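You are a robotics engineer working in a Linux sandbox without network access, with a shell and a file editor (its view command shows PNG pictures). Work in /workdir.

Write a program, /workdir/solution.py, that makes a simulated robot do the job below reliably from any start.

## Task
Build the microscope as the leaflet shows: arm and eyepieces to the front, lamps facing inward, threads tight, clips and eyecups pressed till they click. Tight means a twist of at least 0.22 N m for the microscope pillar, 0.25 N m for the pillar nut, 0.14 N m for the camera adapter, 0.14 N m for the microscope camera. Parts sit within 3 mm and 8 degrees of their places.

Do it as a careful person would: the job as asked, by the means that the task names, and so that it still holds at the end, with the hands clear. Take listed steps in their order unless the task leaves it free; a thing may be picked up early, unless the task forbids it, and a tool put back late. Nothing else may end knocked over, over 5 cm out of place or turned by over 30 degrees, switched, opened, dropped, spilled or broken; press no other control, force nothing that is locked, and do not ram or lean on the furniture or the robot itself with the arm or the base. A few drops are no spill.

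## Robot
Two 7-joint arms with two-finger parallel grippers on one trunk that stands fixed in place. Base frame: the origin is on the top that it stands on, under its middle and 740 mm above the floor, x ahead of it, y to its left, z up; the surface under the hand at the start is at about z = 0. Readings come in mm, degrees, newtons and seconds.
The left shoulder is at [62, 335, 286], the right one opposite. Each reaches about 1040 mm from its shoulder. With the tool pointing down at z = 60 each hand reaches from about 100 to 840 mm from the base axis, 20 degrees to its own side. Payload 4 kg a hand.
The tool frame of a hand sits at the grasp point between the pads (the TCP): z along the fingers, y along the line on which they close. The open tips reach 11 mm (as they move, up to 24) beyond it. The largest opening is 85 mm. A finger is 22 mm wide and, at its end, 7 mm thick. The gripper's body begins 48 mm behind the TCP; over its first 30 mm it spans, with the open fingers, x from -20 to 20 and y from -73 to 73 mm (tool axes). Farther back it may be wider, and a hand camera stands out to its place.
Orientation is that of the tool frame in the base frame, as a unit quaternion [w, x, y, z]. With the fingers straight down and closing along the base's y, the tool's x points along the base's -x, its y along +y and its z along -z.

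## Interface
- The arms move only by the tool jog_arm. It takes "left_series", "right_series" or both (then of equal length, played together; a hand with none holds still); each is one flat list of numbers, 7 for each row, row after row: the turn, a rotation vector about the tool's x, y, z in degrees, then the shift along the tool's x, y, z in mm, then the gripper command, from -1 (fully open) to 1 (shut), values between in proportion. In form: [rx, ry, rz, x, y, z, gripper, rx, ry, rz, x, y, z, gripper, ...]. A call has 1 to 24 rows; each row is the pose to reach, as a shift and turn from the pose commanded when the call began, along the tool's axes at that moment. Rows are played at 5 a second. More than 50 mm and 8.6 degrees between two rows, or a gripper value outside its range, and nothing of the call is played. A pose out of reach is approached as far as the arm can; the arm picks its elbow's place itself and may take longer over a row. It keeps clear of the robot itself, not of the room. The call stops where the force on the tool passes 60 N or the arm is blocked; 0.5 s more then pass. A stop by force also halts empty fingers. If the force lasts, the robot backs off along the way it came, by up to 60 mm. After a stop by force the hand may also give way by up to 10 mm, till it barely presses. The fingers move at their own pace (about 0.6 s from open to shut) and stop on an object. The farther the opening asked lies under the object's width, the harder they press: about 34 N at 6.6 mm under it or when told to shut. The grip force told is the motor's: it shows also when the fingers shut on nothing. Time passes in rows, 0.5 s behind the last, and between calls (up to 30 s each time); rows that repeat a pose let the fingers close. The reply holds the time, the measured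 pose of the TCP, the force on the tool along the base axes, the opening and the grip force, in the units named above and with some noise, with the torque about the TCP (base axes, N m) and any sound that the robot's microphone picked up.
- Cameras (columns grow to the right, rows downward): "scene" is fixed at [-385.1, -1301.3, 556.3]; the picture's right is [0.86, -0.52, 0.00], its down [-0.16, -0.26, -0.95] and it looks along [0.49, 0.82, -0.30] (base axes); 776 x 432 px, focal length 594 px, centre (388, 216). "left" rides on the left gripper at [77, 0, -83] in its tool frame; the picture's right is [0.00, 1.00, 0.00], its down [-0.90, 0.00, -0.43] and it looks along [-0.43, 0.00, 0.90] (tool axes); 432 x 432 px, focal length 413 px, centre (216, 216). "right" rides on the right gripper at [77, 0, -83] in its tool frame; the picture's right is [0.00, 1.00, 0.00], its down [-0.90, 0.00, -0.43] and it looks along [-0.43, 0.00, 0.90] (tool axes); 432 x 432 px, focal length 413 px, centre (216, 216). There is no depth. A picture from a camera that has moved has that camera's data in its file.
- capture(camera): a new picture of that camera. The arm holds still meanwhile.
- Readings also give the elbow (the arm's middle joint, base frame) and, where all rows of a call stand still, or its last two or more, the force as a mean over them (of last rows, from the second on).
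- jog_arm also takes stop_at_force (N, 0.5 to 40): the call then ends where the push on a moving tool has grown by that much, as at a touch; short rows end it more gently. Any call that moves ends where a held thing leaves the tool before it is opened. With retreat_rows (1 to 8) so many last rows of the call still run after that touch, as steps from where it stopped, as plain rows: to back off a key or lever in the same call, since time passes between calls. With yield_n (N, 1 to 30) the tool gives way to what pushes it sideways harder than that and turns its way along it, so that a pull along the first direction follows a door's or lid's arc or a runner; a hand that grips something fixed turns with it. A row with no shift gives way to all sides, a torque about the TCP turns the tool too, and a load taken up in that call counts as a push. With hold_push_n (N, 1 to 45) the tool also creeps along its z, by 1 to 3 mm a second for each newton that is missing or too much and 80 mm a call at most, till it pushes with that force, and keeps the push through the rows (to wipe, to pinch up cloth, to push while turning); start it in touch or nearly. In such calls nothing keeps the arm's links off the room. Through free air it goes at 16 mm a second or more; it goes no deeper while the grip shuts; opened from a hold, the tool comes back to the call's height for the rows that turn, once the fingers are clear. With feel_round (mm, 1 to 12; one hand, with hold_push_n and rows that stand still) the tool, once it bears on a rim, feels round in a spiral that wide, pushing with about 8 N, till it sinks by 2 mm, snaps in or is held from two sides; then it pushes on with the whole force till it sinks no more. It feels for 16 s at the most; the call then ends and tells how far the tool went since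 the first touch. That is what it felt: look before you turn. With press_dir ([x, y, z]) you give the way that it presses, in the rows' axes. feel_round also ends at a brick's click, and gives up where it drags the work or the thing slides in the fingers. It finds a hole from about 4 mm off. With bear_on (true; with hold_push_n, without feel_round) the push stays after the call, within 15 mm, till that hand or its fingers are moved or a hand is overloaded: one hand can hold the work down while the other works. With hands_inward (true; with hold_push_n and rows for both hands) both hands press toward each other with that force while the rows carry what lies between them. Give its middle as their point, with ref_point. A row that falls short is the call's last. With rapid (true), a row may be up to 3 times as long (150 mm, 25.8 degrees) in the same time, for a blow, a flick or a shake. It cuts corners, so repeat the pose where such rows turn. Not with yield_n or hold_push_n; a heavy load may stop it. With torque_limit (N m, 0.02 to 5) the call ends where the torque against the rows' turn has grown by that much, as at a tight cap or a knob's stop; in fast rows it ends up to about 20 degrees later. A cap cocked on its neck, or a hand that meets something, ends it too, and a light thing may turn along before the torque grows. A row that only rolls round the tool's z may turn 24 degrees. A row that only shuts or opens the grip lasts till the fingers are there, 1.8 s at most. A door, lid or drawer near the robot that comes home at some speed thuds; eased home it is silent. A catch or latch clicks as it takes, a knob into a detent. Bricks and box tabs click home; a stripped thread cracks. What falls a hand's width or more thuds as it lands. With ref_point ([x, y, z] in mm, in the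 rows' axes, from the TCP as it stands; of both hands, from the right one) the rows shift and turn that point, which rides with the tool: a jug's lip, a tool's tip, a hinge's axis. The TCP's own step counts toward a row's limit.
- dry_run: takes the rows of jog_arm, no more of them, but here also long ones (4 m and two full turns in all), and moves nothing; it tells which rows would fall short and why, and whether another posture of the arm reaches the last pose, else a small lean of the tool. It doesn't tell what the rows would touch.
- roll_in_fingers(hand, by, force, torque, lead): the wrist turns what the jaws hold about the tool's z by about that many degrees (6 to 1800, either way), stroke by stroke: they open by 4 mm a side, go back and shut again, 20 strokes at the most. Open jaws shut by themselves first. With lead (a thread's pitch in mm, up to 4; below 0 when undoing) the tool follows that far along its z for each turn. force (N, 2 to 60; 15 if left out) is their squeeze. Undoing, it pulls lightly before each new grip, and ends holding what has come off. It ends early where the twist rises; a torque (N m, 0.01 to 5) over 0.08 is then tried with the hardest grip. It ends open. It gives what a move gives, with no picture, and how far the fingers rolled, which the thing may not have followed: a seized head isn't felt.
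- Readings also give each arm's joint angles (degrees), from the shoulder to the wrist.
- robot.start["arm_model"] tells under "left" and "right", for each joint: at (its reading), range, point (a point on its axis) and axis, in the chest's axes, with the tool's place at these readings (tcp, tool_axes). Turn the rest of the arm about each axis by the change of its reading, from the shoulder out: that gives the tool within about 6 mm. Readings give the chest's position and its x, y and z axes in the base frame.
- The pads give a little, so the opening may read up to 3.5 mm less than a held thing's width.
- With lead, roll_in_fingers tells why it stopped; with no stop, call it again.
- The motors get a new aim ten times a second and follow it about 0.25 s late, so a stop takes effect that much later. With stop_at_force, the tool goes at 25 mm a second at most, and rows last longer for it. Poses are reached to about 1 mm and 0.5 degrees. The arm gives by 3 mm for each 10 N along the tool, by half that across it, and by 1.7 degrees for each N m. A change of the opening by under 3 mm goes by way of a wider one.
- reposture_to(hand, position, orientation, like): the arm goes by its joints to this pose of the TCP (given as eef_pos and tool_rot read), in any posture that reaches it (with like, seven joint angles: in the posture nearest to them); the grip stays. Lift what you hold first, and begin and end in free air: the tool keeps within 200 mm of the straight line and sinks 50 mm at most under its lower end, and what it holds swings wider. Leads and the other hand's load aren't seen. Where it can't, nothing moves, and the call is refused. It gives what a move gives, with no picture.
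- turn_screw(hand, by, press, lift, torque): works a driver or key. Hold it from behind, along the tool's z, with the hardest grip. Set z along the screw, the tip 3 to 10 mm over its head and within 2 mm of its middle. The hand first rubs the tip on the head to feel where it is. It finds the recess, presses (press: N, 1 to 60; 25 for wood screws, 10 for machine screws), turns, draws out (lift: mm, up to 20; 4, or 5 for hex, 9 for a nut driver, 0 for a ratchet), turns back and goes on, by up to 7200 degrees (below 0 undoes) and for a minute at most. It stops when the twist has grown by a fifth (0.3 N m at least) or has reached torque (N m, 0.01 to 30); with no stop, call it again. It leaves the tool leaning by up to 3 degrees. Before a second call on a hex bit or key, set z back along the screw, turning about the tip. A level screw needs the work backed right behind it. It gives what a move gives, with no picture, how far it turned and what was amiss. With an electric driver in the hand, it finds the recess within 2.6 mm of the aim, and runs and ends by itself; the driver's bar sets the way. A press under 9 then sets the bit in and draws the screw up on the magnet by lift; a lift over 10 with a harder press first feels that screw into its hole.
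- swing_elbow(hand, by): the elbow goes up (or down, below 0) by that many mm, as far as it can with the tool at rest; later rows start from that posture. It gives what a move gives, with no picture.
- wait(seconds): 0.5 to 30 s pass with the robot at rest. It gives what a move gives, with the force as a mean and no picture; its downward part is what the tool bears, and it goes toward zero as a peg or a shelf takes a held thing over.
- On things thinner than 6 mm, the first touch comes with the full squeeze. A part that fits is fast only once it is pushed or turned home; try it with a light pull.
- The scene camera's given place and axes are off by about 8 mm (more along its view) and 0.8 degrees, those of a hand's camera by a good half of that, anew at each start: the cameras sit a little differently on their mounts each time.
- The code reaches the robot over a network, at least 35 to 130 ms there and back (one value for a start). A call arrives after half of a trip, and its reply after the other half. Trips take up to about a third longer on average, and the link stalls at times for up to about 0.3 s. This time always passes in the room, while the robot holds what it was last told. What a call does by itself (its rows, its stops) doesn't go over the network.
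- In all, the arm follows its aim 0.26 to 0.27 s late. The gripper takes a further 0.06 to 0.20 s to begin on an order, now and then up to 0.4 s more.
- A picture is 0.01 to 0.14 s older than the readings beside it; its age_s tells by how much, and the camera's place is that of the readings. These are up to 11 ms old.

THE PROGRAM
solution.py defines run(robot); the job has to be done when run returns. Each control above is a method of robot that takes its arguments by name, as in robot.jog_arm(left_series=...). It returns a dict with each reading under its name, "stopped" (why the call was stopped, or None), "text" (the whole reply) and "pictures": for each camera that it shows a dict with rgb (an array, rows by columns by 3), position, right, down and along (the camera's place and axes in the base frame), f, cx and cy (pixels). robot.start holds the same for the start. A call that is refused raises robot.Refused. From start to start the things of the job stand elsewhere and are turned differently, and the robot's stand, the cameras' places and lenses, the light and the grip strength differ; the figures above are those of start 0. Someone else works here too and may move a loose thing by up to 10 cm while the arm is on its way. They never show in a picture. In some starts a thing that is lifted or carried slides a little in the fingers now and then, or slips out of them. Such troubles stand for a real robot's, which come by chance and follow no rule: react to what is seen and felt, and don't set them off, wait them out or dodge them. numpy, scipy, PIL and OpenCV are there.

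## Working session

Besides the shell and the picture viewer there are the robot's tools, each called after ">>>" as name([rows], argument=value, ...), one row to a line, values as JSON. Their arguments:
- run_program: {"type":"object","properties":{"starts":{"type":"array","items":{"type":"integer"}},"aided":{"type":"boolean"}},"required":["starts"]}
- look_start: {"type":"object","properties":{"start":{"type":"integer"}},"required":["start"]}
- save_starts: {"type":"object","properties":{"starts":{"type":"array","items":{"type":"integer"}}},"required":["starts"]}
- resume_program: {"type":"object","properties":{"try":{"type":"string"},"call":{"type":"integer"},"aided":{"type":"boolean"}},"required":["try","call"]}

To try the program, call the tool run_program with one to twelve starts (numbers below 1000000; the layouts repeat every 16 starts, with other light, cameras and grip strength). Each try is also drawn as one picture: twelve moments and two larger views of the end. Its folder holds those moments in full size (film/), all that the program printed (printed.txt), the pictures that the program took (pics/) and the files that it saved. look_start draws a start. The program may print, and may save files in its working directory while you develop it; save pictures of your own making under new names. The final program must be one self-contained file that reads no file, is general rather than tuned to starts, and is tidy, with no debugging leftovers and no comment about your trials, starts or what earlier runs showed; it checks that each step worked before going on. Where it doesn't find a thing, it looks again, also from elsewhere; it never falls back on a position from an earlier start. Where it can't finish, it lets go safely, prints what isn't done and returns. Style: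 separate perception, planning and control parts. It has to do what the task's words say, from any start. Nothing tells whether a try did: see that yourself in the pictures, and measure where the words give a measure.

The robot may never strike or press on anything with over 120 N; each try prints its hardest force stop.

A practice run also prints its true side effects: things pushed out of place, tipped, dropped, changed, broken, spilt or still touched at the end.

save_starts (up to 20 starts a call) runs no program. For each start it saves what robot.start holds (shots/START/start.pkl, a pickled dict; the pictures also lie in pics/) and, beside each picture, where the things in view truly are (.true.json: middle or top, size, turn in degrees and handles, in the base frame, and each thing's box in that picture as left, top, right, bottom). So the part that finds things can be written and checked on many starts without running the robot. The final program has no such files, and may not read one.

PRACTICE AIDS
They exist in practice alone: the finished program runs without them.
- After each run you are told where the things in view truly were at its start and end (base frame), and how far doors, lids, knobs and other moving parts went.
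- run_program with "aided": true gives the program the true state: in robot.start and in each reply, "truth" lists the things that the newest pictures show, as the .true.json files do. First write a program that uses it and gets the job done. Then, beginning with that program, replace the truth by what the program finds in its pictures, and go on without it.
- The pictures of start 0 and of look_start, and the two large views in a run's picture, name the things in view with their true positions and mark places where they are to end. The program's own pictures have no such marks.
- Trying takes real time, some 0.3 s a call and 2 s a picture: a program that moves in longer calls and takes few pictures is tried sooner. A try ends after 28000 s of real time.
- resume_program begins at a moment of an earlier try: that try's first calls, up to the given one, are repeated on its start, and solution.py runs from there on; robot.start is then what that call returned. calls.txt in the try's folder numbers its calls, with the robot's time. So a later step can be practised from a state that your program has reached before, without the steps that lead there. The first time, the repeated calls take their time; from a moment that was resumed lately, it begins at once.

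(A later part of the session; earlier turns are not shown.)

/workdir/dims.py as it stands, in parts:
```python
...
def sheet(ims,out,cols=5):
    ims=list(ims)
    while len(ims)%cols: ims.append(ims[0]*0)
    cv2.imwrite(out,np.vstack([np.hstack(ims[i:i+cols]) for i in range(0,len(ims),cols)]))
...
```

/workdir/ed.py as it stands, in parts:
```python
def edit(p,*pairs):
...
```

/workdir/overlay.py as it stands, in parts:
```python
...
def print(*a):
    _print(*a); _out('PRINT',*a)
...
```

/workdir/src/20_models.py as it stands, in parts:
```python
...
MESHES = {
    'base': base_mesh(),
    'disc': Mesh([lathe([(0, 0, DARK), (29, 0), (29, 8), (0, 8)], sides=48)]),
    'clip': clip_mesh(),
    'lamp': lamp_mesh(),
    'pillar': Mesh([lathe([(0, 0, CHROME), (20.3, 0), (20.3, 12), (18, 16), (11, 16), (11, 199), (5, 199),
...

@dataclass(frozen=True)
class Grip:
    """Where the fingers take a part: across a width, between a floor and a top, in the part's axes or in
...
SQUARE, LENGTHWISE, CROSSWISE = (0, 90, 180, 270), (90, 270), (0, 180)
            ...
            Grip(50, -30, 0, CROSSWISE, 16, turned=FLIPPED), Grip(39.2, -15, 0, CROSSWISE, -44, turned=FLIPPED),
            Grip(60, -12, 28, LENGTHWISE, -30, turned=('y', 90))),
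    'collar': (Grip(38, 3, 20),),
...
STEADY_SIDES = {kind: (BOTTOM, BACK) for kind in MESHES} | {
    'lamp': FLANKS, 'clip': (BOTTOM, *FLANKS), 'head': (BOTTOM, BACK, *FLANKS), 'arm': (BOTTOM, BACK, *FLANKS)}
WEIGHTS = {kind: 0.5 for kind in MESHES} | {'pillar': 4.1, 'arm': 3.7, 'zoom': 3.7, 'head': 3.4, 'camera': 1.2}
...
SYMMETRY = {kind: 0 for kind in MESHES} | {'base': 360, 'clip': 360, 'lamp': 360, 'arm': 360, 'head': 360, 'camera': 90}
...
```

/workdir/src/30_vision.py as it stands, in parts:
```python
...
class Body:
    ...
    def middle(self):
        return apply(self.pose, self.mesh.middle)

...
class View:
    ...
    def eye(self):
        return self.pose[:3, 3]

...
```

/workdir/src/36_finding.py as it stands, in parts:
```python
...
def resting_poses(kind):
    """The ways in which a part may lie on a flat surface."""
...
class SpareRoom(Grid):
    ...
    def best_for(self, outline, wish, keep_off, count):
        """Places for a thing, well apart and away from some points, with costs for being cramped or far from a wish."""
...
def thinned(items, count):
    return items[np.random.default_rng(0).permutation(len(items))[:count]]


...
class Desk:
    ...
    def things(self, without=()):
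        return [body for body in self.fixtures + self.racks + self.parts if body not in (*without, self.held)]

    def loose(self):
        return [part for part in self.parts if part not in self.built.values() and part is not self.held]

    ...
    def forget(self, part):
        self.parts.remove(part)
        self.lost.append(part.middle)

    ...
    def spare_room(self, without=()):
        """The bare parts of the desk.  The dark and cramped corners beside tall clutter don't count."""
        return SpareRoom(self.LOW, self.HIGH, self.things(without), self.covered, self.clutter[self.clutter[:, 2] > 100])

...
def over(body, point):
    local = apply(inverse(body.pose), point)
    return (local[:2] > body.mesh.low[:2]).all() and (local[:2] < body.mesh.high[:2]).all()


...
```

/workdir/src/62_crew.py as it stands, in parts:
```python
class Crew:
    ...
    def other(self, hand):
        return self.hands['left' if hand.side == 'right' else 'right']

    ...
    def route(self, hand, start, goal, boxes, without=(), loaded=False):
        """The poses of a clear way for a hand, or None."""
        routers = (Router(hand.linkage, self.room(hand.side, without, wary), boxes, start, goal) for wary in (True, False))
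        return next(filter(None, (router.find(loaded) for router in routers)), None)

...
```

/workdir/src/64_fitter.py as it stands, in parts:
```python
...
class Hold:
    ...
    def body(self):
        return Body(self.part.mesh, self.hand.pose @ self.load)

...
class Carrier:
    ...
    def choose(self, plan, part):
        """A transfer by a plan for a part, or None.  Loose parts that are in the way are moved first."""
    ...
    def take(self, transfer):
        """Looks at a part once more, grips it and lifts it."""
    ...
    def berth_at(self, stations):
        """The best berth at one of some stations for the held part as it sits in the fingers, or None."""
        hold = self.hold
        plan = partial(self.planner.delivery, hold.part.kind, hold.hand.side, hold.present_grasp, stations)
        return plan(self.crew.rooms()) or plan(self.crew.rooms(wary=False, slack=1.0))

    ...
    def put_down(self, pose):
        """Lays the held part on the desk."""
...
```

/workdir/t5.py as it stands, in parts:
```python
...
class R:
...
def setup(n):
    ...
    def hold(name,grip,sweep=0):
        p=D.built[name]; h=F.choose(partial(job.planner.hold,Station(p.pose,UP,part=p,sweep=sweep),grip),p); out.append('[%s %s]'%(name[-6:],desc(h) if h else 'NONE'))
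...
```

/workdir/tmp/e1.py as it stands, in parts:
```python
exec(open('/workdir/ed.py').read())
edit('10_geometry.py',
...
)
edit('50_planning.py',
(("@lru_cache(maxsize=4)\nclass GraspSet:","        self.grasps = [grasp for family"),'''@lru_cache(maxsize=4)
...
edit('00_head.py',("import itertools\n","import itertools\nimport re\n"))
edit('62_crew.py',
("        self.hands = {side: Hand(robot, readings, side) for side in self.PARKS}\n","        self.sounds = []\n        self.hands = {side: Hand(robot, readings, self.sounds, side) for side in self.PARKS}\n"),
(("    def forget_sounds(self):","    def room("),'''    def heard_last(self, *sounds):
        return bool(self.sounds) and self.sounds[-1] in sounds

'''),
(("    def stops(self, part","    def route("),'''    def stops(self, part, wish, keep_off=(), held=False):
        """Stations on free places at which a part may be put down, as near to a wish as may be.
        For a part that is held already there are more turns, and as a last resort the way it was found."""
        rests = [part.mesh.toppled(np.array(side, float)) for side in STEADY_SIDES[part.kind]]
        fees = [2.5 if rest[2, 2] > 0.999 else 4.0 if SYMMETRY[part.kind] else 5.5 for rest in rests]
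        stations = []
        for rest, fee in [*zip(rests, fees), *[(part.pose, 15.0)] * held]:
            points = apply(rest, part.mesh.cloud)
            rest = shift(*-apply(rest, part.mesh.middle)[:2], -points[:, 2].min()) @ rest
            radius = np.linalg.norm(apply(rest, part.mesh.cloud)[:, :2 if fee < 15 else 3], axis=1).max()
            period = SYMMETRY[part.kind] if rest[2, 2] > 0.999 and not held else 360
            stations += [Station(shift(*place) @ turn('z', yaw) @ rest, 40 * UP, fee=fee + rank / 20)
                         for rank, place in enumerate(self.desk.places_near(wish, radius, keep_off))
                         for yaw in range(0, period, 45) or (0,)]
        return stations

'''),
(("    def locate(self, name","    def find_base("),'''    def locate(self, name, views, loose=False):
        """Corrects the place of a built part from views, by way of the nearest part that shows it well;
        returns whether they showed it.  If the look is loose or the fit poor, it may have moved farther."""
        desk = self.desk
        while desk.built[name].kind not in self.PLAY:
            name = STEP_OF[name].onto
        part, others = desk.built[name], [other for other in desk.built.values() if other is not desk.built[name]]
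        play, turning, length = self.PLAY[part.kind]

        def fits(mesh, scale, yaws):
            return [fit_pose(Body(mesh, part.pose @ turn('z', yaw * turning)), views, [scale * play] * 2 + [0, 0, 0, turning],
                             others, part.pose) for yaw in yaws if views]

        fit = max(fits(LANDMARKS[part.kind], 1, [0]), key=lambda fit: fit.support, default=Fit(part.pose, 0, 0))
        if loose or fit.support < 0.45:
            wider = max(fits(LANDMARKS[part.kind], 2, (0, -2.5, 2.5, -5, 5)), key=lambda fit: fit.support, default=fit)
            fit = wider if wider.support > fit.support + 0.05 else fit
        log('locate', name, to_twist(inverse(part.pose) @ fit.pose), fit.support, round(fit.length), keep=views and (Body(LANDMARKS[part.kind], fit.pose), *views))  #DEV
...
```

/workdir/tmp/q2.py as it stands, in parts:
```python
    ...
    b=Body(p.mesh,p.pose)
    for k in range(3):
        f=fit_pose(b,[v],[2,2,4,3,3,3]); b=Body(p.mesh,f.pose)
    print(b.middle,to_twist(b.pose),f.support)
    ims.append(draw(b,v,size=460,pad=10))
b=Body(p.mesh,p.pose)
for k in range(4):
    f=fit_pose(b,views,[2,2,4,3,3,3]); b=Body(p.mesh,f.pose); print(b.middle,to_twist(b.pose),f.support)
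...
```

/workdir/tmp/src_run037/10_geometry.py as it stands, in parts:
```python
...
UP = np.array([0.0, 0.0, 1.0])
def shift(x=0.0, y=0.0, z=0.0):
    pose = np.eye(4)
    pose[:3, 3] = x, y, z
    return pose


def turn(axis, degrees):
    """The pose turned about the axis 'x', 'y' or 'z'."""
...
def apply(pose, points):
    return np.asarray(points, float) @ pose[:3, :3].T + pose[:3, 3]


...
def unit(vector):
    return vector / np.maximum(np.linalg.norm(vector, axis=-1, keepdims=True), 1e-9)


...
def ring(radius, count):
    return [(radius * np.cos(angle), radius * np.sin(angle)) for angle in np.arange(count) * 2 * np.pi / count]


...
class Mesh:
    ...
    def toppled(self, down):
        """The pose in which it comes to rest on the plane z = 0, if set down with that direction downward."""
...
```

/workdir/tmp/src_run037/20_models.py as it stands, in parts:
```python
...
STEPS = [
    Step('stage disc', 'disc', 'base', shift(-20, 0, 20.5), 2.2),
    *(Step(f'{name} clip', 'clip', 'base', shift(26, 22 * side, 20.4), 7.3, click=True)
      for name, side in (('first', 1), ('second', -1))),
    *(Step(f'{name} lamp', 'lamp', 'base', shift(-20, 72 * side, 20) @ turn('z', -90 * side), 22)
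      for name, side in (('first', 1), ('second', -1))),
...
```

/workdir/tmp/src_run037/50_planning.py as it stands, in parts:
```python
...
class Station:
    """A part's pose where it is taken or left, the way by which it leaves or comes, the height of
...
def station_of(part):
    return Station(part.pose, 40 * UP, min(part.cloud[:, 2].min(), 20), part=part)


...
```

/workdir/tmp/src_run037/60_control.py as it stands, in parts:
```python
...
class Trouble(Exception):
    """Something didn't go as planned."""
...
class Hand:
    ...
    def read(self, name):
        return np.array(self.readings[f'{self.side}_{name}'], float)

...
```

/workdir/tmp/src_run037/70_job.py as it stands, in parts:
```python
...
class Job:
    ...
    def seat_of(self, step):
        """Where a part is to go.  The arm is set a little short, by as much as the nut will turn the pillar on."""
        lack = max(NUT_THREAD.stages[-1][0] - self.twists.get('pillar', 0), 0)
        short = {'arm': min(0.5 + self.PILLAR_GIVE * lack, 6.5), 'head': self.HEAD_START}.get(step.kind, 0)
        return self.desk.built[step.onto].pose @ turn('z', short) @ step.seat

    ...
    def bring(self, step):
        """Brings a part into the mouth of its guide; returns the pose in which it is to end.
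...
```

View /workdir/tmp/a.png

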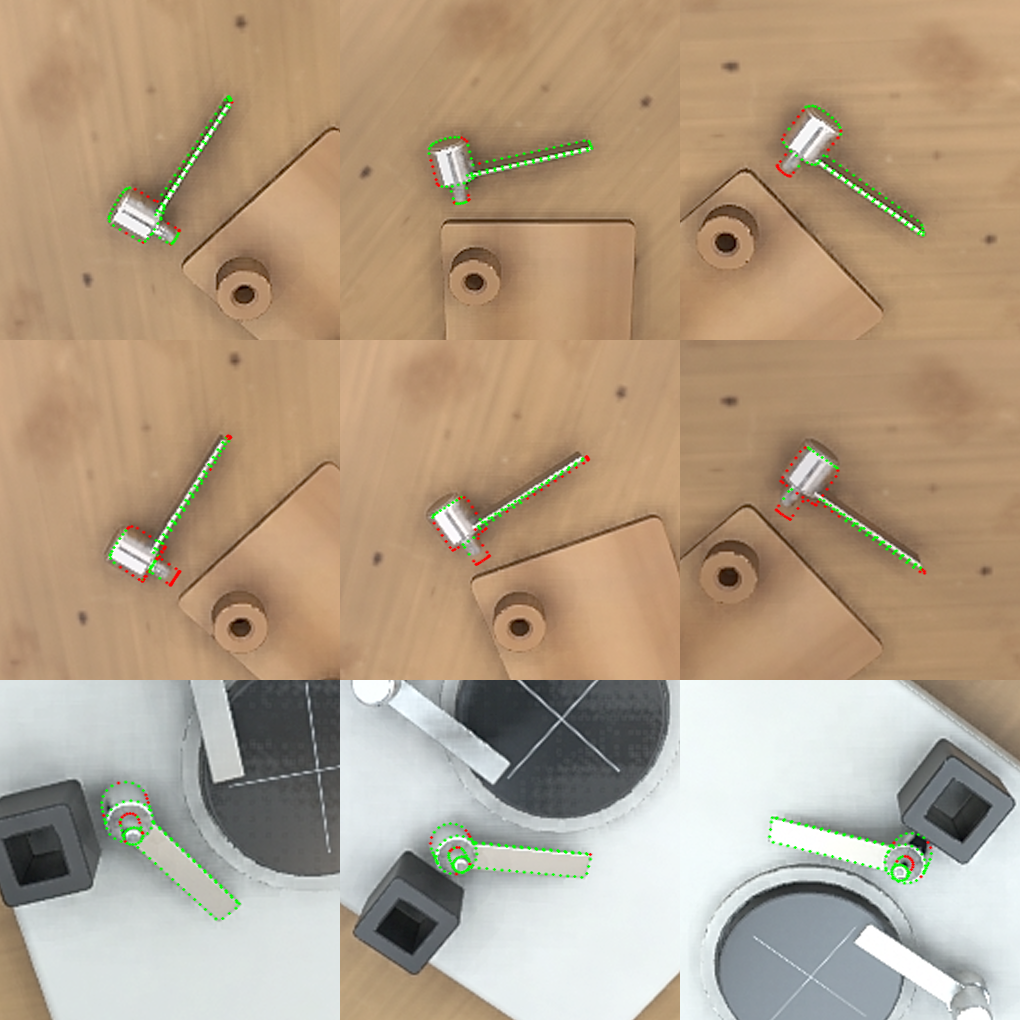

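```bash
cd /workdir && for d in runs/03[0-7]_* runs/029_*; do if [ -f $d/log.txt ]; then s=$(grep "PRINT.*\(held thing\|slipped out\)\|INJECTED" $d/log.txt | sed 's/ *\([0-9]*\) *[0-9]* PRINT Trying to fit the \([a-z ]*\):.*/\1 \2/' | tr '\n' ';'); if [ -n "$s" ]; then echo "$d: $s => $(grep 'PRINT' $d/log.txt | tail -1 | cut -c1-110)"; fi; fi; done; ls runs | tail -45 | tr '\n' ' '
```

```text
runs/032_start60: 142 stage disc; => 1387   2536 PRINT Not done: fit the second lamp, fit the pillar, tighten the pillar, fit the riser sleeve, fit
runs/034_start19: 986 viewing head; => 1701   2613 PRINT Not done: fit the viewing head, straighten the viewing head, fit the relay lens, fit the cam
runs/034_start20: 1117 camera adapter; => 2107   2801 PRINT Not done: turn the head to the front after the camera, fit the first eyepiece, fit the secon
runs/035_start66: 881 zoom body;1041 viewing head; => 1684   2690 PRINT Not done: make sure that the head points to the front.
runs/036_start74: 1455 first eyepiece;1580 second eyepiece; => 2567   3663 PRINT Not done: fit the second eyepiece, fit the first eyecup, make sure that the first eyecup hol
runs/036_start75: 166 stage disc;245 stage disc; => 1645   2500 PRINT The microscope is built.
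runs/036_start76: 1709 second eyepiece; => 1976   3145 PRINT The microscope is built.
runs/036_start78: 322 second clip; => 1387   1955 PRINT Not done: fit the second clip, straighten the second clip, make sure that the second clip ho
runs/037_start84: 695 collar; => 1581   2284 PRINT The microscope is built.
runs/037_start88: 1306 first eyepiece;1445 second eyepiece; => 1712   2492 PRINT Not done: fit the second eyepiece, fit the first eyecup, make sure that the first eyecup hol
runs/037_start91: 298 second clip; =>  508    739 PRINT Not done: fit the second clip, straighten the second clip, make sure that the second clip ho
runs/029_start18: 137 stage disc; =>  172    363 PRINT Giving up: dev: too many troubles. Not done: fit the stage disc, fit the first clip, fit the
030_start44 030_start45 030_start46 030_start47 032_start51 032_start55 032_start58 032_start60 033_start58 034_start17 034_start19 034_start2 034_start20 034_start22 034_start27 035_start64 035_start65 035_start66 035_start67 035_start68 035_start69 035_start70 035_start71 035_start72 035_start73 036_start74 036_start75 036_start76 036_start77 036_start78 036_start79 036_start80 036_start81 036_start82 036_start83 037_start84 037_start85 037_start86 037_start87 037_start88 037_start89 037_start90 037_start91 037_start92 037_start93 
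```

```bash
cd /workdir && sed -n 95,219p src/10_geometry.py; sed -n 1,95p src/20_models.py
```

```text
    angles = np.radians([90 * (side + k / steps) for side in range(4) for k in range(steps + 1)])
    signs = np.repeat([[1, 1], [-1, 1], [-1, -1], [1, -1]], steps + 1, axis=0)
    rings = []
    for inset, z, *_ in profile:
        ring = np.zeros((len(angles), 2))
        if inset is not None:
            radius = max(corner - inset, 0.2)
            ring = signs * ([length / 2 - inset - radius, width / 2 - inset - radius])
            ring = ring + radius * np.c_[np.cos(angles), np.sin(angles)]
        rings.append(np.c_[ring, np.full(len(ring), z)])
    return apply(pose, rings), materials_along(profile)


def block(xs, ys, zs, material, corner=0.2, bevel=0.0):
    """A box between the given bounds."""
    profile = [(None, zs[0], material), (0, zs[0]), (0, zs[1]), (None, zs[1])]
    if bevel:
        profile[1:3] = [(bevel, zs[0]), (0, zs[0] + bevel), (0, zs[1] - bevel), (bevel, zs[1])]
    return slab(xs[1] - xs[0], ys[1] - ys[0], corner, profile, shift(np.mean(xs), np.mean(ys)))


def rod(start, end, radius, material):
    """A cylinder between two points."""
    start, end = np.array(start, float), np.array(end, float)
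    length = np.linalg.norm(end - start)
    rotation = Rotation.align_vectors([end - start], [UP])[0].as_matrix()
    profile = [(0, 0, material), (radius, 0), (radius, length), (0, length)]
    return lathe(profile, make_pose(rotation, start), 16)


def materials_along(profile):
    materials = []
    for point in profile[:-1]:
        materials.append(point[2] if len(point) > 2 else materials[-1])
    return materials


class Mesh:
    """The flat faces of some solids, with points along their edges."""

    def __init__(self, solids):
        quads, materials, ends, sides = [], [], [], []
        count = 0
        for rings, ring_materials in solids:
            bands, n = len(rings) - 1, rings.shape[1]
            following = np.roll(rings, -1, axis=1)
            quads.append(np.stack([rings[:-1], following[:-1], following[1:], rings[1:]], 2).reshape(-1, 4, 3))
            materials.append(np.repeat(ring_materials, n))
            face = count + np.arange(bands * n).reshape(bands, n)
            closed = np.allclose(rings[0], rings[-1])
            below, above = (np.roll(face, 1, 0), face) if closed else (face[:-1], face[1:])
            rim = slice(0, -1) if closed else slice(1, -1)
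            ends += [np.stack([rings[rim], following[rim]], 2).reshape(-1, 2, 3),
                     np.stack([rings[:-1], rings[1:]], 2).reshape(-1, 2, 3)]
            sides += [np.c_[below.ravel(), above.ravel()], np.c_[np.roll(face, 1, 1).ravel(), face.ravel()]]
            count += bands * n
        self.quads, self.materials = np.vstack(quads), np.concatenate(materials)
        cross = np.cross(self.quads[:, 2] - self.quads[:, 0], self.quads[:, 3] - self.quads[:, 1])
        self.normals, self.areas = unit(cross), np.linalg.norm(cross, axis=1) / 2
        self.centres = self.quads.mean(1)
        self.edge_ends, self.edge_faces = np.vstack(ends), np.vstack(sides)
        corners = self.quads.reshape(-1, 3)
        self.low, self.high = corners.min(0), corners.max(0)
        self.middle = (self.low + self.high) / 2
        self.radius = np.linalg.norm(corners - self.middle, axis=1).max()

    @cached_property
    def edge_samples(self):
        """Points on the edges that can show: point, direction, length, both faces, whether it is a crease."""
        first, second = self.edge_faces.T
        bend = (self.normals[first] * self.normals[second]).sum(1)
        painted = self.materials[first] != self.materials[second]
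        along = self.edge_ends[:, 1] - self.edge_ends[:, 0]
        length = np.linalg.norm(along, axis=1)
        counts = np.where(((bend < 0.9999) | painted) & (length > 0.5), np.ceil(length / 2.5), 0).astype(int)
        edge = np.repeat(np.arange(len(counts)), counts)
        share = (np.arange(len(edge)) - (np.cumsum(counts) - counts)[edge] + 0.5) / counts[edge]
        points = self.edge_ends[edge, 0] + along[edge] * share[:, None]
        crease = (bend < 0.5) | painted
        return points, unit(along[edge]), length[edge] / counts[edge], self.edge_faces[edge], crease[edge]

    def scatter(self, count, weights=1.0):
        """Points spread evenly over the faces, and the face of each."""
        total = np.cumsum(self.areas * weights)
        index = np.arange(count)
        face = np.searchsorted(total, (index + 0.5) / count * total[-1])
        u, v = (index * 0.7548777 % 1)[:, None], (index * 0.5698403 % 1)[:, None]
        a, b, c, d = self.quads[face].transpose(1, 0, 2)
        near, far = np.linalg.norm(b - a, axis=1)[:, None], np.linalg.norm(c - d, axis=1)[:, None]
        v = v * (near + far) / (near + np.sqrt(near ** 2 + v * (far ** 2 - near ** 2)) + 1e-9)
        return (a + (b - a) * u) * (1 - v) + (d + (c - d) * u) * v, face

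    @cached_property
    def cloud(self):
        """Points some 4 mm apart that stand for the solid in collision tests."""
        points = np.vstack([self.scatter(int(self.areas.sum() / 8))[0], self.edge_samples[0]])
        return points[np.unique(np.floor(points / 4).astype(int), axis=0, return_index=True)[1]]

    @cached_property
    def skin(self):
        """A tree of points on the faces, and the normal at each."""
        points, faces = self.scatter(int(self.areas.sum() / 6))
        return cKDTree(points), self.normals[faces]

    def depths(self, points):
        """How deep some points are under the nearest faces."""
        tree, normals = self.skin
        distances, index = tree.query(points, 3)
        depths = ((tree.data[index] - points[:, None]) * normals[index]).sum(2)
        return np.where(depths > 0.7 * distances, depths, 0).min(1)

    @cached_property
    def mass_centre(self):
        triangles = np.vstack([self.quads[:, :3], self.quads[:, [0, 2, 3]]]) - self.middle
        volumes = np.linalg.det(triangles)
        return self.middle + volumes @ triangles.sum(1) / 4 / volumes.sum()

    def toppled(self, down):
        """The pose in which it comes to rest on the plane z = 0, if set down with that direction downward."""
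        planes = ConvexHull(self.quads.reshape(-1, 3) - self.mass_centre).equations
        for _ in range(8):
            plane = planes[np.argmax(planes[:, :3] @ down / -planes[:, 3])]
            down = plane[:3]
        rotation = Rotation.align_vectors([-UP], [down])[0].as_matrix()
        return make_pose(rotation, -plane[3] * UP - rotation @ self.mass_centre)


# ======================================================================
# Models of the parts and of the hand
# ======================================================================

DARK, WHITE, CHROME, BLUE, RED, BRASS, GREY, WOOD = range(8)
SHINY = CHROME, BRASS
TINTS = np.array([[45, 45, 48], [205, 203, 200], [160, 160, 160], [25, 70, 170],
                  [185, 25, 22], [170, 130, 30], [80, 82, 90], [150, 108, 68]], float)


def tube_mesh(inner, outer, height, material):
    return Mesh([lathe([(inner, 0, material), (outer, 0), (outer, height), (inner, height), (inner, 0)])])


def lamp_sockets():
    profile = [(None, 20, DARK), (0, 20), (0, 42), (4.9, 42), (4.9, 22), (None, 22)]
    return [slab(23, 23, 1.5, profile, shift(-20, 72 * side)) for side in (-1, 1)]


def base_mesh():
    solids = [slab(210, 180, 16, [(None, 0, WHITE), (2.6, 0), (0, 2.6), (0, 15), (1.5, 18.5), (5, 20), (None, 20)]),
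              lathe([(4.7, 20, CHROME), (4.7, 33.8), (4, 34.5), (0, 34.5)], shift(75), 20),
              lathe([(34.7, 20, WHITE), (34.7, 22.6), (29.5, 22.6, GREY), (29.5, 20.5), (0, 20.5)], shift(-20), 48)]
    boss = [(7, 20, CHROME), (7, 27.7), (2.9, 27.7), (2.9, 20), (0, 20)]
    return Mesh([*solids, *lamp_sockets(), *(lathe(boss, shift(26, 22 * side), 20) for side in (-1, 1))])


def clip_mesh():
    return Mesh([lathe([(0, 0, CHROME), (2.4, 0), (2.4, 7.3), (6, 7.3), (6, 18), (5, 19), (0, 19)], sides=20),
                 block((-42, -4), (-3.8, 3.8), (8.5, 9.3), CHROME)])


def lamp_mesh():
    neck = [(0, 0, 44.5), (0, 0, 65.7), (5, 0, 77), (16.5, 0, 79)]
    shade = [(0, 0, DARK), (9, 0), (9, 15), (5, 21), (0, 21)]
    return Mesh([block((-6, 6), (-6, 6), (0, 22), DARK), block((-8, 8), (-8, 8), (22, 44.5), DARK, 1.2),
                 *(rod(a, b, 3.9, CHROME) for a, b in zip(neck, neck[1:])),
                 lathe(shade, shift(30, 0, 65.4) @ turn('y', -43), 24)])


def arm_mesh():
    knob = [(0, 26.3, DARK), (17, 26.3), (17, 43.8), (14, 46.8), (0, 46.8)]
    return Mesh([block((-28, 28), (-25, 25), (0, 60), WHITE, 6),
                 lathe([(11.5, 60.05, WHITE), (11.49, 60.1, GREY), (0, 60.1)]),
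                 lathe([(0, -0.1, GREY), (11.49, -0.1, WHITE), (11.5, -0.05)]),
                 block((-40, -28), (-15, 15), (15.5, 55.5), DARK),
                 block((-66, -28), (-19.6, 19.6), (0, 15.3), WHITE),
                 lathe([(26.5, 0, WHITE), (35, 0), (35, 15.4), (26.5, 15.4), (26.5, 0)], shift(-95), 48),
                 *(lathe(knob, shift(-11, 0, 35.5) @ turn('x', angle)) for angle in (-90, 90))])


def tube_mouth(side):
    """The mouth of one of the head's two eyepiece tubes."""
    return shift(-49, 31 * side, 69.7) @ turn('y', -45)


def head_mesh():
    tube = [(15.5, -50, WHITE), (15.5, -24, DARK), (15.5, 0), (12.1, 0), (12.1, -24), (0, -24)]
    return Mesh([lathe([(0, 0, DARK), (20, 0), (20, 11)]),
                 block((-28, 28), (-47, 47), (11, 51), WHITE, 6, 4),
                 lathe([(16, 51, DARK), (16, 65), (10.8, 65), (10.8, 51.5, GREY), (0, 51.5)], shift(9)),
                 *(lathe(tube, tube_mouth(side)) for side in (-1, 1))])


MESHES = {
    'base': base_mesh(),
    'disc': Mesh([lathe([(0, 0, DARK), (29, 0), (29, 8), (0, 8)], sides=48)]),
    'clip': clip_mesh(),
    'lamp': lamp_mesh(),
    'pillar': Mesh([lathe([(0, 0, CHROME), (20.3, 0), (20.3, 12), (18, 16), (11, 16), (11, 199), (5, 199),
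                           (5, 210.3), (4.3, 211), (0, 211)])]),
    'sleeve': tube_mesh(11.5, 17, 104, GREY),
    'arm': arm_mesh(),
    'collar': tube_mesh(12, 19, 20, BLUE),
    'nut': Mesh([lathe([(0, 12, DARK), (5, 12), (5, 0), (19.7, 0), (19.7, 15.6), (15.3, 20, GREY), (0, 20)])]),
    'zoom': Mesh([lathe([(0, 0, DARK), (22.7, 0), (22.7, 18.5, WHITE), (26, 18.5), (26, 48), (29, 48), (29, 56, DARK),
                         (29.5, 56), (29.5, 76), (29, 76, WHITE), (29, 100), (21, 100), (21, 90), (0, 90)], sides=48)]),
    'head': head_mesh(),
    'relay': Mesh([lathe([(0, 0, BRASS), (10, 0), (10, 26), (7.3, 26, GREY), (0, 26)])]),
    'adapter': Mesh([lathe([(0, 9, DARK), (16.5, 9), (16.5, 0, CHROME), (20, 0), (20, 19), (17, 23), (17, 38),
                            (11.7, 38, DARK), (11.7, 44), (9, 44), (9, 41), (0, 41)])]),
    'camera': Mesh([lathe([(12.3, 8, DARK), (12.3, 0), (16.7, 0), (16.7, 8)]),
                    slab(48, 48, 5, [(None, 8, RED), (0, 8), (0, 44.2), (0.8, 45), (4, 45, GREY), (None, 45)])]),
    'eyepiece': Mesh([lathe([(0, 0, CHROME), (11.2, 0), (11.2, 24.5, DARK), (15, 24.5), (15, 46.6), (12.7, 46.6),
                             (12.7, 52), (9.2, 52, GREY), (0, 52)])]),
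    'eyecup': Mesh([lathe([(13, 0, DARK), (16.8, 0), (16.8, 9), (18.5, 17), (17.4, 17), (10.2, 7), (10.2, 5.6),
                           (13, 5.6), (13, 0)])]),
}

# The base's rounded rim shows no sharp edges, so its exact place is taken from its sockets.
LANDMARKS = MESHES | {'base': Mesh(lamp_sockets())}

# Things that stay where they are.  A rack's frame lies under the first thing that it holds.
```

```bash
cd /workdir && cat > tmp/mc.py <<'E'
import sys; A=sys.argv[1:]
exec(open('/workdir/t5.py').read().split("if __name__")[0])
def case(seed):
    rng=np.random.default_rng(seed); n=int(rng.integers(16)); job,out,desc=setup(n); D=job.desk; F=job.fitter
    w=np.array([2.5 if s.kind=='eyepiece' else 1 for s in STEPS]); i=rng.choice(len(STEPS),p=w/w.sum())
    for st in STEPS[:i]:
        c=[p for p in D.loose() if p.kind==st.kind]; c[0].pose=job.seat_of(st); D.built[st.name]=c[0]
    st=STEPS[i]; c=[p for p in D.loose() if p.kind==st.kind]; part=c[0]
    if len(c)>1:
        c[1].pose=job.seat_of(st); D.built[st.name]=c[1]; st=STEPS[i+1]
    goal=job.seat_of(st)[:2,3]; org=part.middle[:2]; others=D.things([part]); base=D.built['base']
    tree=cKDTree(np.vstack([o.cloud for o in others]+[D.least_clutter])); cov=cKDTree(D.covered)
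    rests=resting_poses(part.kind)
    for _ in range(500):
        rest=rests[rng.integers(len(rests))] if rng.random()<.35 else part.mesh.toppled(unit(rng.normal(size=3)))
        rest=shift(*-apply(rest,part.mesh.mass_centre)[:2])@rest
        p=org+(goal-org)*rng.uniform(0,1)+rng.normal(size=2)*45
        z=20 if over(base,np.r_[p,0]) else 3 if any(over(r,np.r_[p,0]) for r in D.racks) else 0
        pose=shift(*p,z)@turn('z',rng.uniform(0,360))@rest; part.pose=pose
        def hit():
            P=part.cloud; P=P[P[:,2]>z+2.5]
            return tree.query(P)[0].min()<2.2 or cov.query(P[:,:2])[0].min()<3 or P[:,0].min()<-50
        if hit(): continue
        if rng.random()<.5:
            d=unit(np.r_[rng.normal(size=2),0])
            for k in range(60):
                old=part.pose; part.pose=shift(*d*1.5)@old
                if hit() or (z>0 and not any(over(b,part.middle) for b in [base]+D.racks)): part.pose=old; break
        break
    job.insert=lambda step,spin:job.seat_of(step)@spin; F.seat=lambda *a:None; F.let_go=lambda:None
    return job,out,st,part,n
if 'mc.py' in sys.argv[0]:
  for seed in (range(int(A[0]),int(A[1])) if A[0]!='s' else map(int,A[1:])):
    job,out,st,part,n=case(seed); t=time.time(); head='%d L%d %s (%d,%d,%d) lean %d:'%(seed,n,part.kind,*part.middle,part.lean)
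    try: job.bring(st)
    except Trouble as e: out.append('FAIL')
    print(head,'%.0fs'%(time.time()-t),', '.join(out),flush=True)
E
(OMP_NUM_THREADS=1 timeout 400 python3 tmp/mc.py 0 100 > tmp/mca.txt 2>&1 &  OMP_NUM_THREADS=1 timeout 400 python3 tmp/mc.py 100 200 > tmp/mcb.txt 2>&1; wait); cat tmp/mca.txt tmp/mcb.txt | wc -l; cat tmp/mca.txt tmp/mcb.txt | grep 'FAIL\|Error'; echo; cat tmp/mca.txt tmp/mcb.txt | grep '!C' | grep -v FAIL; head -30 tmp/mca.txt
```

```text
200
6 L7 arm (252,-184,79) lean 90: 1s !C, !C, !C, FAIL
14 L2 arm (503,75,79) lean 89: 2s !C, !C, !C, FAIL
24 L6 collar (493,11,10) lean 0: 8s !C, !C, !C, FAIL
29 L14 head (327,-387,63) lean 89: 6s !C, !C, !C, FAIL
39 L15 head (340,30,60) lean 0: 21s !C, !C, !C, FAIL
78 L11 eyecup (343,-128,17) lean 84: 2s !C, !C, !C, FAIL
79 L1 clip (140,-240,5) lean 165: 2s !C, !C, !C, FAIL
92 L7 clip (156,-170,8) lean 165: 2s !C, !C, !C, FAIL
101 L4 arm (512,-327,29) lean 179: 2s !C, !C, !C, FAIL
126 L4 eyecup (211,-582,8) lean 180: 1s !C, !C, !C, FAIL
137 L7 sleeve (431,-430,52) lean 180: 1s !C, !C, !C, FAIL
146 L14 collar (541,-102,10) lean 180: 1s !C, !C, !C, FAIL
151 L11 arm (409,72,66) lean 89: 3s !C, !C, !C, FAIL
182 L12 arm (399,-30,40) lean 159: 2s !C, !C, !C, FAIL
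184 L5 relay (322,-480,9) lean 89: 1s !C, !C, !C, FAIL
187 L9 arm (271,-115,79) lean 89: 2s !C, !C, !C, FAIL

134 L12 head (308,-60,60) lean 0: 21s !C, !C, !C, head L0:70/12.5>(90,144), head R0:0/1.6
192 L13 adapter (507,-743,19) lean 98: 4s !C, adap* R0:-70/9.3>(570,-80), adap R0:0/1.4
0 L13 pillar (284,-530,15) lean 92: 2s pill* L1:55/9.0>(285,-200), pill R0:0/1.4
1 L7 eyecup (364,-643,17) lean 84: 1s eyec* R0:70/2.5
2 L13 sleeve (255,-417,52) lean 0: 1s slee R0:45/2.8
3 L12 pillar (513,27,105) lean 0: 1s pill R0:0/2.1
4 L11 head (314,-178,47) lean 89: 4s head* R0:70/11.1
5 L10 eyepiece (191,-535,26) lean 0: 1s eyep R0:15/2.0
6 L7 arm (252,-184,79) lean 90: 1s !C, !C, !C, FAIL
7 L15 eyepiece (159,-122,14) lean 90: 4s eyep* L0:-70/9.7>(585,385), eyep L0:0/1.5
8 L11 eyecup (343,-128,17) lean 84: 1s eyec* R0:-70/4.8
9 L6 sleeve (233,81,52) lean 0: 2s slee R0:45/2.9
10 L12 lamp (382,226,8) lean 89: 2s lamp* R0:90/10.6>(121,142), lamp* L0:-45/5.1
11 L2 zoom (201,6,50) lean 0: 1s zoom L0:0/1.4
12 L9 eyecup (335,-428,8) lean 0: 1s eyec L0:-25/2.2
13 L14 eyepiece (188,-484,14) lean 90: 1s eyep* R0:90/4.6
14 L2 arm (503,75,79) lean 89: 2s !C, !C, !C, FAIL
15 L14 eyepiece (202,-447,14) lean 90: 4s eyep* R1:-70/11.9>(572,-39), eyep* R0:90/2.7
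16 L8 nut (120,-564,19) lean 90: 2s nut* R0:90/16.1>(534,-139), nut* L0:-45/7.2>(405,-245), nut R0:0/1.4
17 L11 lamp (535,222,11) lean 89: 2s lamp* L3:-70/12.7>(215,315), lamp* L0:-45/5.2
18 L14 eyepiece (173,-460,14) lean 90: 4s eyep* R1:-90/13.0>(544,71), eyep* R0:70/3.2
19 L9 eyecup (272,-365,8) lean 0: 1s eyec L0:-15/2.2
20 L14 zoom (109,-534,50) lean 0: 1s zoom R0:15/1.9
21 L4 adapter (209,-616,19) lean 98: 3s adap* R0:-55/9.5>(420,-125), adap R0:0/1.4
22 L12 lamp (504,327,8) lean 89: 2s lamp* L0:-70/11.9>(121,142), lamp* L0:-45/5.1
23 L0 camera (248,-384,22) lean 180: 6s came* R2:45/22.6>(524,160), came* L0:-90/12.8>(217,70), came* L0:-45/7.8>(540,145), came R0:0/1.4
24 L6 collar (493,11,10) lean 0: 8s !C, !C, !C, FAIL
25 L8 disc (268,-217,4) lean 180: 2s disc* L2:-55/14.1>(86,-109), disc* L0:-45/3.0
26 L13 pillar (351,-509,105) lean 180: 2s pill* R1:-90/12.0>(90,100), pill R0:0/1.4
27 L0 sleeve (498,0,52) lean 0: 2s slee R0:45/2.8
28 L10 eyepiece (152,-516,14) lean 90: 2s eyep* R0:70/4.3
29 L14 head (327,-387,63) lean 89: 6s !C, !C, !C, FAIL
```

```bash
cd /workdir && cat > tmp/e.py <<'E'
exec(open('/workdir/ed.py').read())
edit('20_models.py',
("            Grip(60, -12, 28, LENGTHWISE, -30, turned=('y', 90))),","            Grip(60, -12, 28, LENGTHWISE, -30, turned=('y', 90)), Grip(30, 24, 55, CROSSWISE, -42)),"))
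edit('50_planning.py',
("@dataclass\nclass Berth:",
'''def laid(mesh, pose):
    """A pose, shifted so that the solid lies on the desk with its middle over the origin."""
    return shift(*-apply(pose, mesh.middle)[:2], -apply(pose, mesh.cloud)[:, 2].min()) @ pose


def steady_rests(kind):
    """The poses in which a part may be put down for a while, each with its cost."""
    rests = [laid(MESHES[kind], MESHES[kind].toppled(np.array(side, float))) for side in STEADY_SIDES[kind]]
    return [(rest, 2.5 if rest[2, 2] > 0.999 else 4.0 if SYMMETRY[kind] else 5.5) for rest in rests]


def tipping_rests(part):
    """The poses from which a part tips on to another steady side when it is let go, each with its cost.
    A light part may be let go a little over the desk."""
    mesh, rests = part.mesh, []
    leans = [(0, 0), *itertools.product((30, 60), range(0, 360, 45 if SYMMETRY[part.kind] else 180))]
    for (rest, fee), (lean, way) in itertools.product(steady_rests(part.kind), leans):
        pose = laid(mesh, turn('y', lean) @ turn('z', way) @ rest)
        if rest[2, :3] @ mesh.toppled(-pose[2, :3])[2, :3] > 0.95 and rest[2, :3] @ part.pose[2, :3] < 0.7:
            rests += [(shift(z=lift) @ pose, fee + lean / 20 + lift / 10) for lift in (0, 30)[:1 + (WEIGHTS[part.kind] < 1)]]
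    return rests


def stops_at(spare, mesh, rests, wish, keep_off=(), count=11, wide=False):
    """Stations on the spare room for a part in some poses, as near to a wish as may be.  Wide ones leave
    it room to lie in another way than it is believed to."""
    stations = []
    for (rest, fee), yaw in itertools.product(rests, range(0, 360, 45)):
        pose = turn('z', yaw) @ rest
        if wide or not yaw or rest[2, 2] < 0.999 or yaw < mesh.period:
            outline = np.array([(0, 0), *ring(mesh.radius, 16)]) if wide else apply(pose, thinned(mesh.cloud, 150))[:, :2]
            stations += [Station(shift(*place) @ pose, 40 * UP, fee=fee + cost)
                         for place, cost in spare.best_for(outline, np.array(wish), keep_off, count)]
    return stations


@dataclass
class Berth:'''))
E
grep -n "stops(" src/*.py t5.py
```

```text
src/62_crew.py:38:    def stops(self, part, wish, keep_off=(), held=False):
src/64_fitter.py:92:            stops = self.crew.stops(other, other.middle, [apply(berth.tool, [0, 0, z]) for berth in berths for z in (0, -150)])
src/64_fitter.py:104:        stops = self.crew.stops(part, between_both) + guides[1:]
src/64_fitter.py:269:        berth = self.berth_at(self.crew.stops(hold.part, hold.body.middle, held=True))
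```

```bash
cd /workdir && python3 - <<'E'
s=open('tmp/e.py').read()
i=s.index("def stops_at("); j=s.index("@dataclass\nclass Berth:'''")
s=s[:i]+s[j:]
s+='''
edit('62_crew.py',
(("    def stops(self, part, wish","    def route("),
\'\'\'    def stops(self, part, rests, wish, keep_off=(), count=11):
        """Stations on free places for a part in some poses, with their costs, as near to a wish as may be."""
        spare, stations = self.desk.spare_room([part]), []
        for rest, fee in rests:
            period = SYMMETRY[part.kind] if rest[2, 2] > 0.999 and part is not self.desk.held else 360
            for yaw in range(0, period, 45) or (0,):
                pose = turn('z', yaw) @ rest
                outline = apply(pose, thinned(part.mesh.cloud, 150))[:, :2]
                stations += [Station(shift(*place) @ pose, 40 * UP, fee=fee + cost)
                             for place, cost in spare.best_for(outline, np.array(wish), keep_off, count)]
        return stations

\'\'\'))
edit('64_fitter.py',
("            stops = self.crew.stops(other, other.middle, [apply(berth.tool, [0, 0, z]) for berth in berths for z in (0, -150)])\\n",
"""            stops = self.crew.stops(other, steady_rests(other.kind), other.middle,
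                                    [apply(berth.tool, [0, 0, z]) for berth in berths for z in (0, -150)])
"""),
("self.crew.stops(part, between_both)","self.crew.stops(part, steady_rests(part.kind), between_both)"),
("        berth = self.berth_at(self.crew.stops(hold.part, hold.body.middle, held=True))\\n",
"""        rests = [*steady_rests(hold.part.kind), (laid(hold.part.mesh, hold.part.pose), 15.0)]
        berth = self.berth_at(self.crew.stops(hold.part, rests, hold.body.middle))
"""),
("""                part.quality = 0
                raise Trouble(f'no hand can bring the {kind} to its place')
""","""                part.quality = 0
                self.tip_over(part)
                raise Trouble(f'no hand can bring the {kind} to its place from where it lay')
"""),
("    def approach(self, transfer):",
\'\'\'    def tip_over(self, part):
        """Lets a part that lies awkwardly tip on to another side, on a free place; returns whether a hand could."""
        stops = self.crew.stops(part, tipping_rests(part), part.middle, count=2)
        transfer = self.choose(partial(self.planner.transfer, part.kind, station_of(part), [], stops), part)
        if transfer:
            self.take(transfer)
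            self.put_down(transfer.goal)
            self.desk.forget(part)
        return bool(transfer)

    def approach(self, transfer):\'\'\'))
'''
open('tmp/e.py','w').write(s)
E
python3 tmp/e.py && python3 - <<'E'
s=open('/workdir/tmp/mc.py').read()
s=s.replace("""    try: job.bring(st)
    except Trouble as e: out.append('FAIL')
""","""    for k in range(3):
        try: job.bring(st); break
        except Trouble as e:
            if part in job.desk.parts or k==2: out.append('FAIL'); break
            out.append('TIP'); job.desk.parts.append(part); part.pose=shift(*part.middle[:2])@turn('z',seed*37)@laid(part.mesh,part.mesh.toppled(-part.pose[2,:3])); part.quality=1
""").replace("        rest=shift(*-apply","        if part.kind in('sleeve','collar') and rest[2,2]<-.9: rest=np.eye(4)\n        rest=shift(*-apply")
open('/workdir/tmp/mc.py','w').write(s)
E
(OMP_NUM_THREADS=1 timeout 500 python3 tmp/mc.py s 6 14 24 29 39 78 79 92 > tmp/mca.txt 2>&1 &  OMP_NUM_THREADS=1 timeout 500 python3 tmp/mc.py s 101 126 137 146 151 182 184 187 > tmp/mcb.txt 2>&1; wait); cat tmp/mca.txt tmp/mcb.txt
```

```text
6 L7 arm (252,-184,79) lean 90: 3s arm* R6:55/11.6>(203,-88), arm R0:0/1.7
14 L2 arm (503,75,79) lean 89: 2s arm* L6:-35/6.9
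24 L6 collar (493,11,10) lean 0: 14s !C, !C, !C, !C, !C, !C, FAIL
29 L14 head (327,-387,63) lean 89: 10s !C, !C, !C, !C, !C, !C, FAIL
39 L15 head (340,30,60) lean 0: 35s !C, !C, !C, !C, !C, !C, FAIL
78 L11 eyecup (343,-128,17) lean 84: 6s !C, !C, !C, !C, !C, !C, FAIL
79 L1 clip (140,-240,5) lean 165: 18s !C, !C, !C, zoom L0:25/5.9>(90,130), clip* R1:25/13.5>(72,-521), TIP, clip* R0:-45/16.0>(548,141), clip* R0:35/5.8
92 L7 clip (156,-170,8) lean 165: 8s !C, !C, !C, clip* L4:-35/13.7>(220,-141), TIP, clip* L0:90/12.3>(263,-158), clip* L0:-45/6.8
101 L4 arm (512,-327,29) lean 179: 8s !C, !C, !C, !C, arm* R3:25/14.6>(406,-88), TIP, arm* L6:55/12.1>(53,136), arm R0:0/1.6
126 L4 eyecup (211,-582,8) lean 180: 3s !C, !C, !C, eyec* R1:45/11.3>(157,-560), TIP, eyec* R0:70/3.4
137 L7 sleeve (431,-430,52) lean 0: 2s slee R0:55/3.3
146 L14 collar (541,-102,10) lean 0: 1s coll R0:0/1.4
151 L11 arm (409,72,66) lean 89: 5s !C, !C, !C, !C, !C, !C, FAIL
182 L12 arm (399,-30,40) lean 159: 5s !C, !C, !C, arm* L3:45/22.0>(224,-358), TIP, arm R0:15/2.2
184 L5 relay (322,-480,9) lean 89: 4s !C, !C, !C, !C, !C, !C, FAIL
187 L9 arm (271,-115,79) lean 89: 1s arm* L6:70/7.4
```

```bash
cd /workdir && cat > tmp/q.py <<'E'
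exec(open('/workdir/tmp/mc.py').read())
ims=[]
for seed in map(int,A):
    job,out,st,part,n=case(seed); D=job.desk; c=part.middle; im=np.full((440,440,3),60,np.uint8)
    P=np.vstack([np.c_[o.cloud,np.full(len(o.cloud),o is part)] for o in D.things()]+[np.c_[D.least_clutter,0*D.least_clutter[:,0]]])
    for p in P[np.argsort(P[:,2]+1000*P[:,3])]:
        cv2.circle(im,(int(220-(p[1]-c[1])*1.2),int(220-(p[0]-c[0])*1.2)),2 if not p[3] else 1,(255,255,255) if p[3] else cv2.applyColorMap(np.uint8([[min(max(p[2],0)**.6*8.5,255)]]),cv2.COLORMAP_JET)[0,0].tolist(),-1)
    cv2.putText(im,'%d %s %d'%(seed,part.kind,part.lean),(5,20),0,.7,(255,255,255)); ims.append(im)
sheet(ims,cols=3)
E
OMP_NUM_THREADS=1 python3 tmp/q.py 24 29 39 78 151 184
```

```text
Still running in the background as job /tmp/bash_jobs.1000/eedd8e1d07d8 (pid 4362).
```

View /workdir/tmp/a.png

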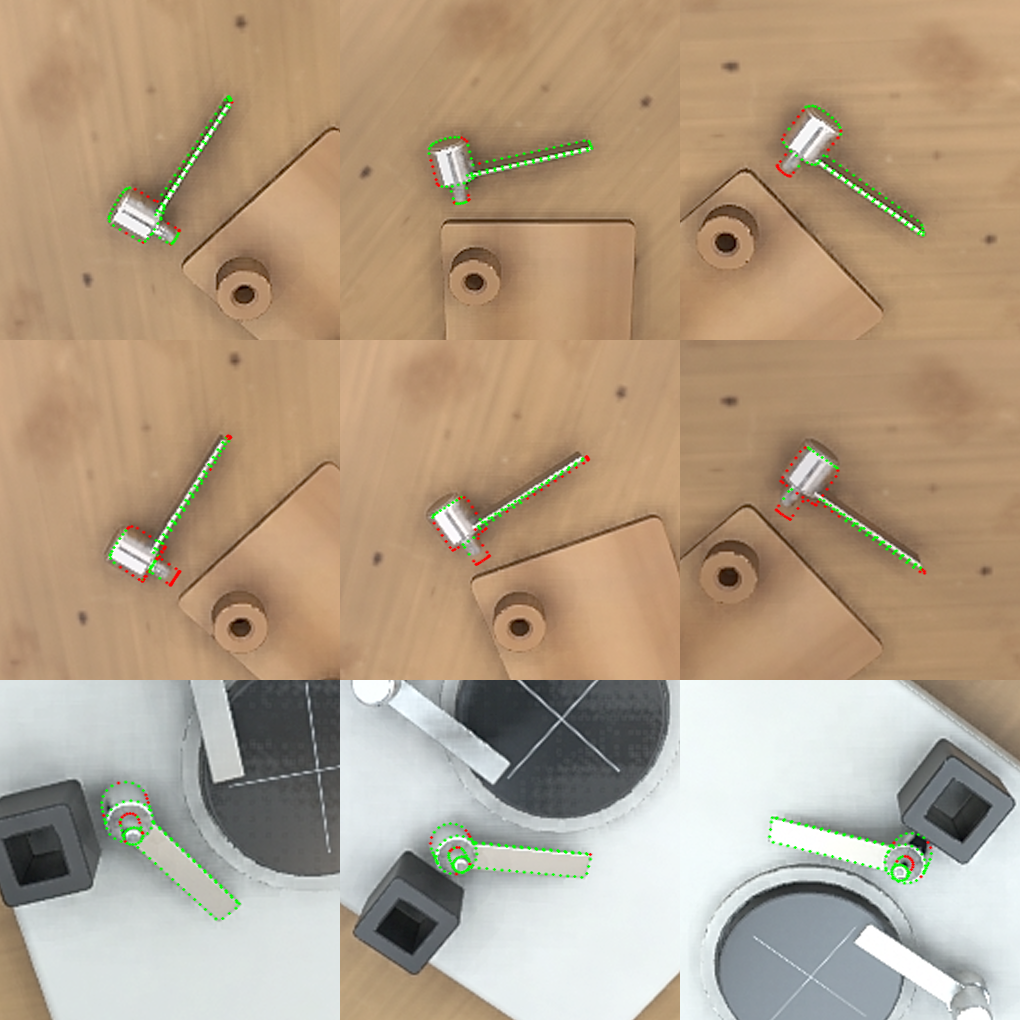

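```bash
cd /workdir; ps aux --sort=-%cpu | head -5; cat /tmp/bash_jobs.1000/eedd8e1d07d8/std*; kill -INT $(pgrep -f tmp/q.py | tail -1); sleep 2; cat /tmp/bash_jobs.1000/eedd8e1d07d8/std*; kill -- -$(cat /tmp/bash_jobs.1000/eedd8e1d07d8/pid); free -m
```

```text
USER       PID %CPU %MEM    VSZ   RSS TTY      STAT START   TIME COMMAND
root         1  0.5  0.3  66144 13900 ?        S<Ll 12:43   0:48 /process_api --firecracker-init --addr 0.0.0.0:2024 --max-ws-buffer-size 32768 --block-local-connections --log-vsock-port 5002 --control-vsock-port 5001 --listen-vsock-port 2024 --tcp-readiness-only --auth-required
root       438  0.4  0.0      0     0 ?        I    12:43   0:41 [kdamond.0]
Traceback (most recent call last):
  File "/workdir/tmp/q.py", line 7, in <module>
    cv2.circle(im,(int(220-(p[1]-c[1])*1.2),int(220-(p[0]-c[0])*1.2)),2 if not p[3] else 1,(255,255,255) if p[3] else cv2.applyColorMap(np.uint8([[min(max(p[2],0)**.6*8.5,255)]]),cv2.COLORMAP_JET)[0,0].tolist(),-1)
                                                                                                                      ~~~~~~~~~~~~~~~~~^^^^^^^^^^^^^^^^^^^^^^^^^^^^^^^^^^^^^^^^^^^^^^^^^^^^^^^^^^^^^
KeyboardInterrupt
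               total        used        free      shared  buff/cache   available
Mem:            3984         351        3657          13         199        3633
Swap:              0           0           0bash: kill: (-4362) - No such process
```

```bash
cd /workdir && sed -i 's/cv2.applyColorMap(np.uint8(\[\[min(max(p\[2\],0)\*\*.6\*8.5,255)\]\]),cv2.COLORMAP_JET)\[0,0\].tolist()/LUT[int(min(max(p[2],0)**.6*8.5,255))]/; s/^ims=\[\]/ims=[]; LUT=cv2.applyColorMap(np.arange(256,dtype=np.uint8)[None],cv2.COLORMAP_JET)[0].tolist()/' tmp/q.py && cp tmp/q.py tmp/mcv.py && OMP_NUM_THREADS=1 timeout 100 python3 tmp/mcv.py 24 29 39 78 151 184
```

```text
(no output)
```

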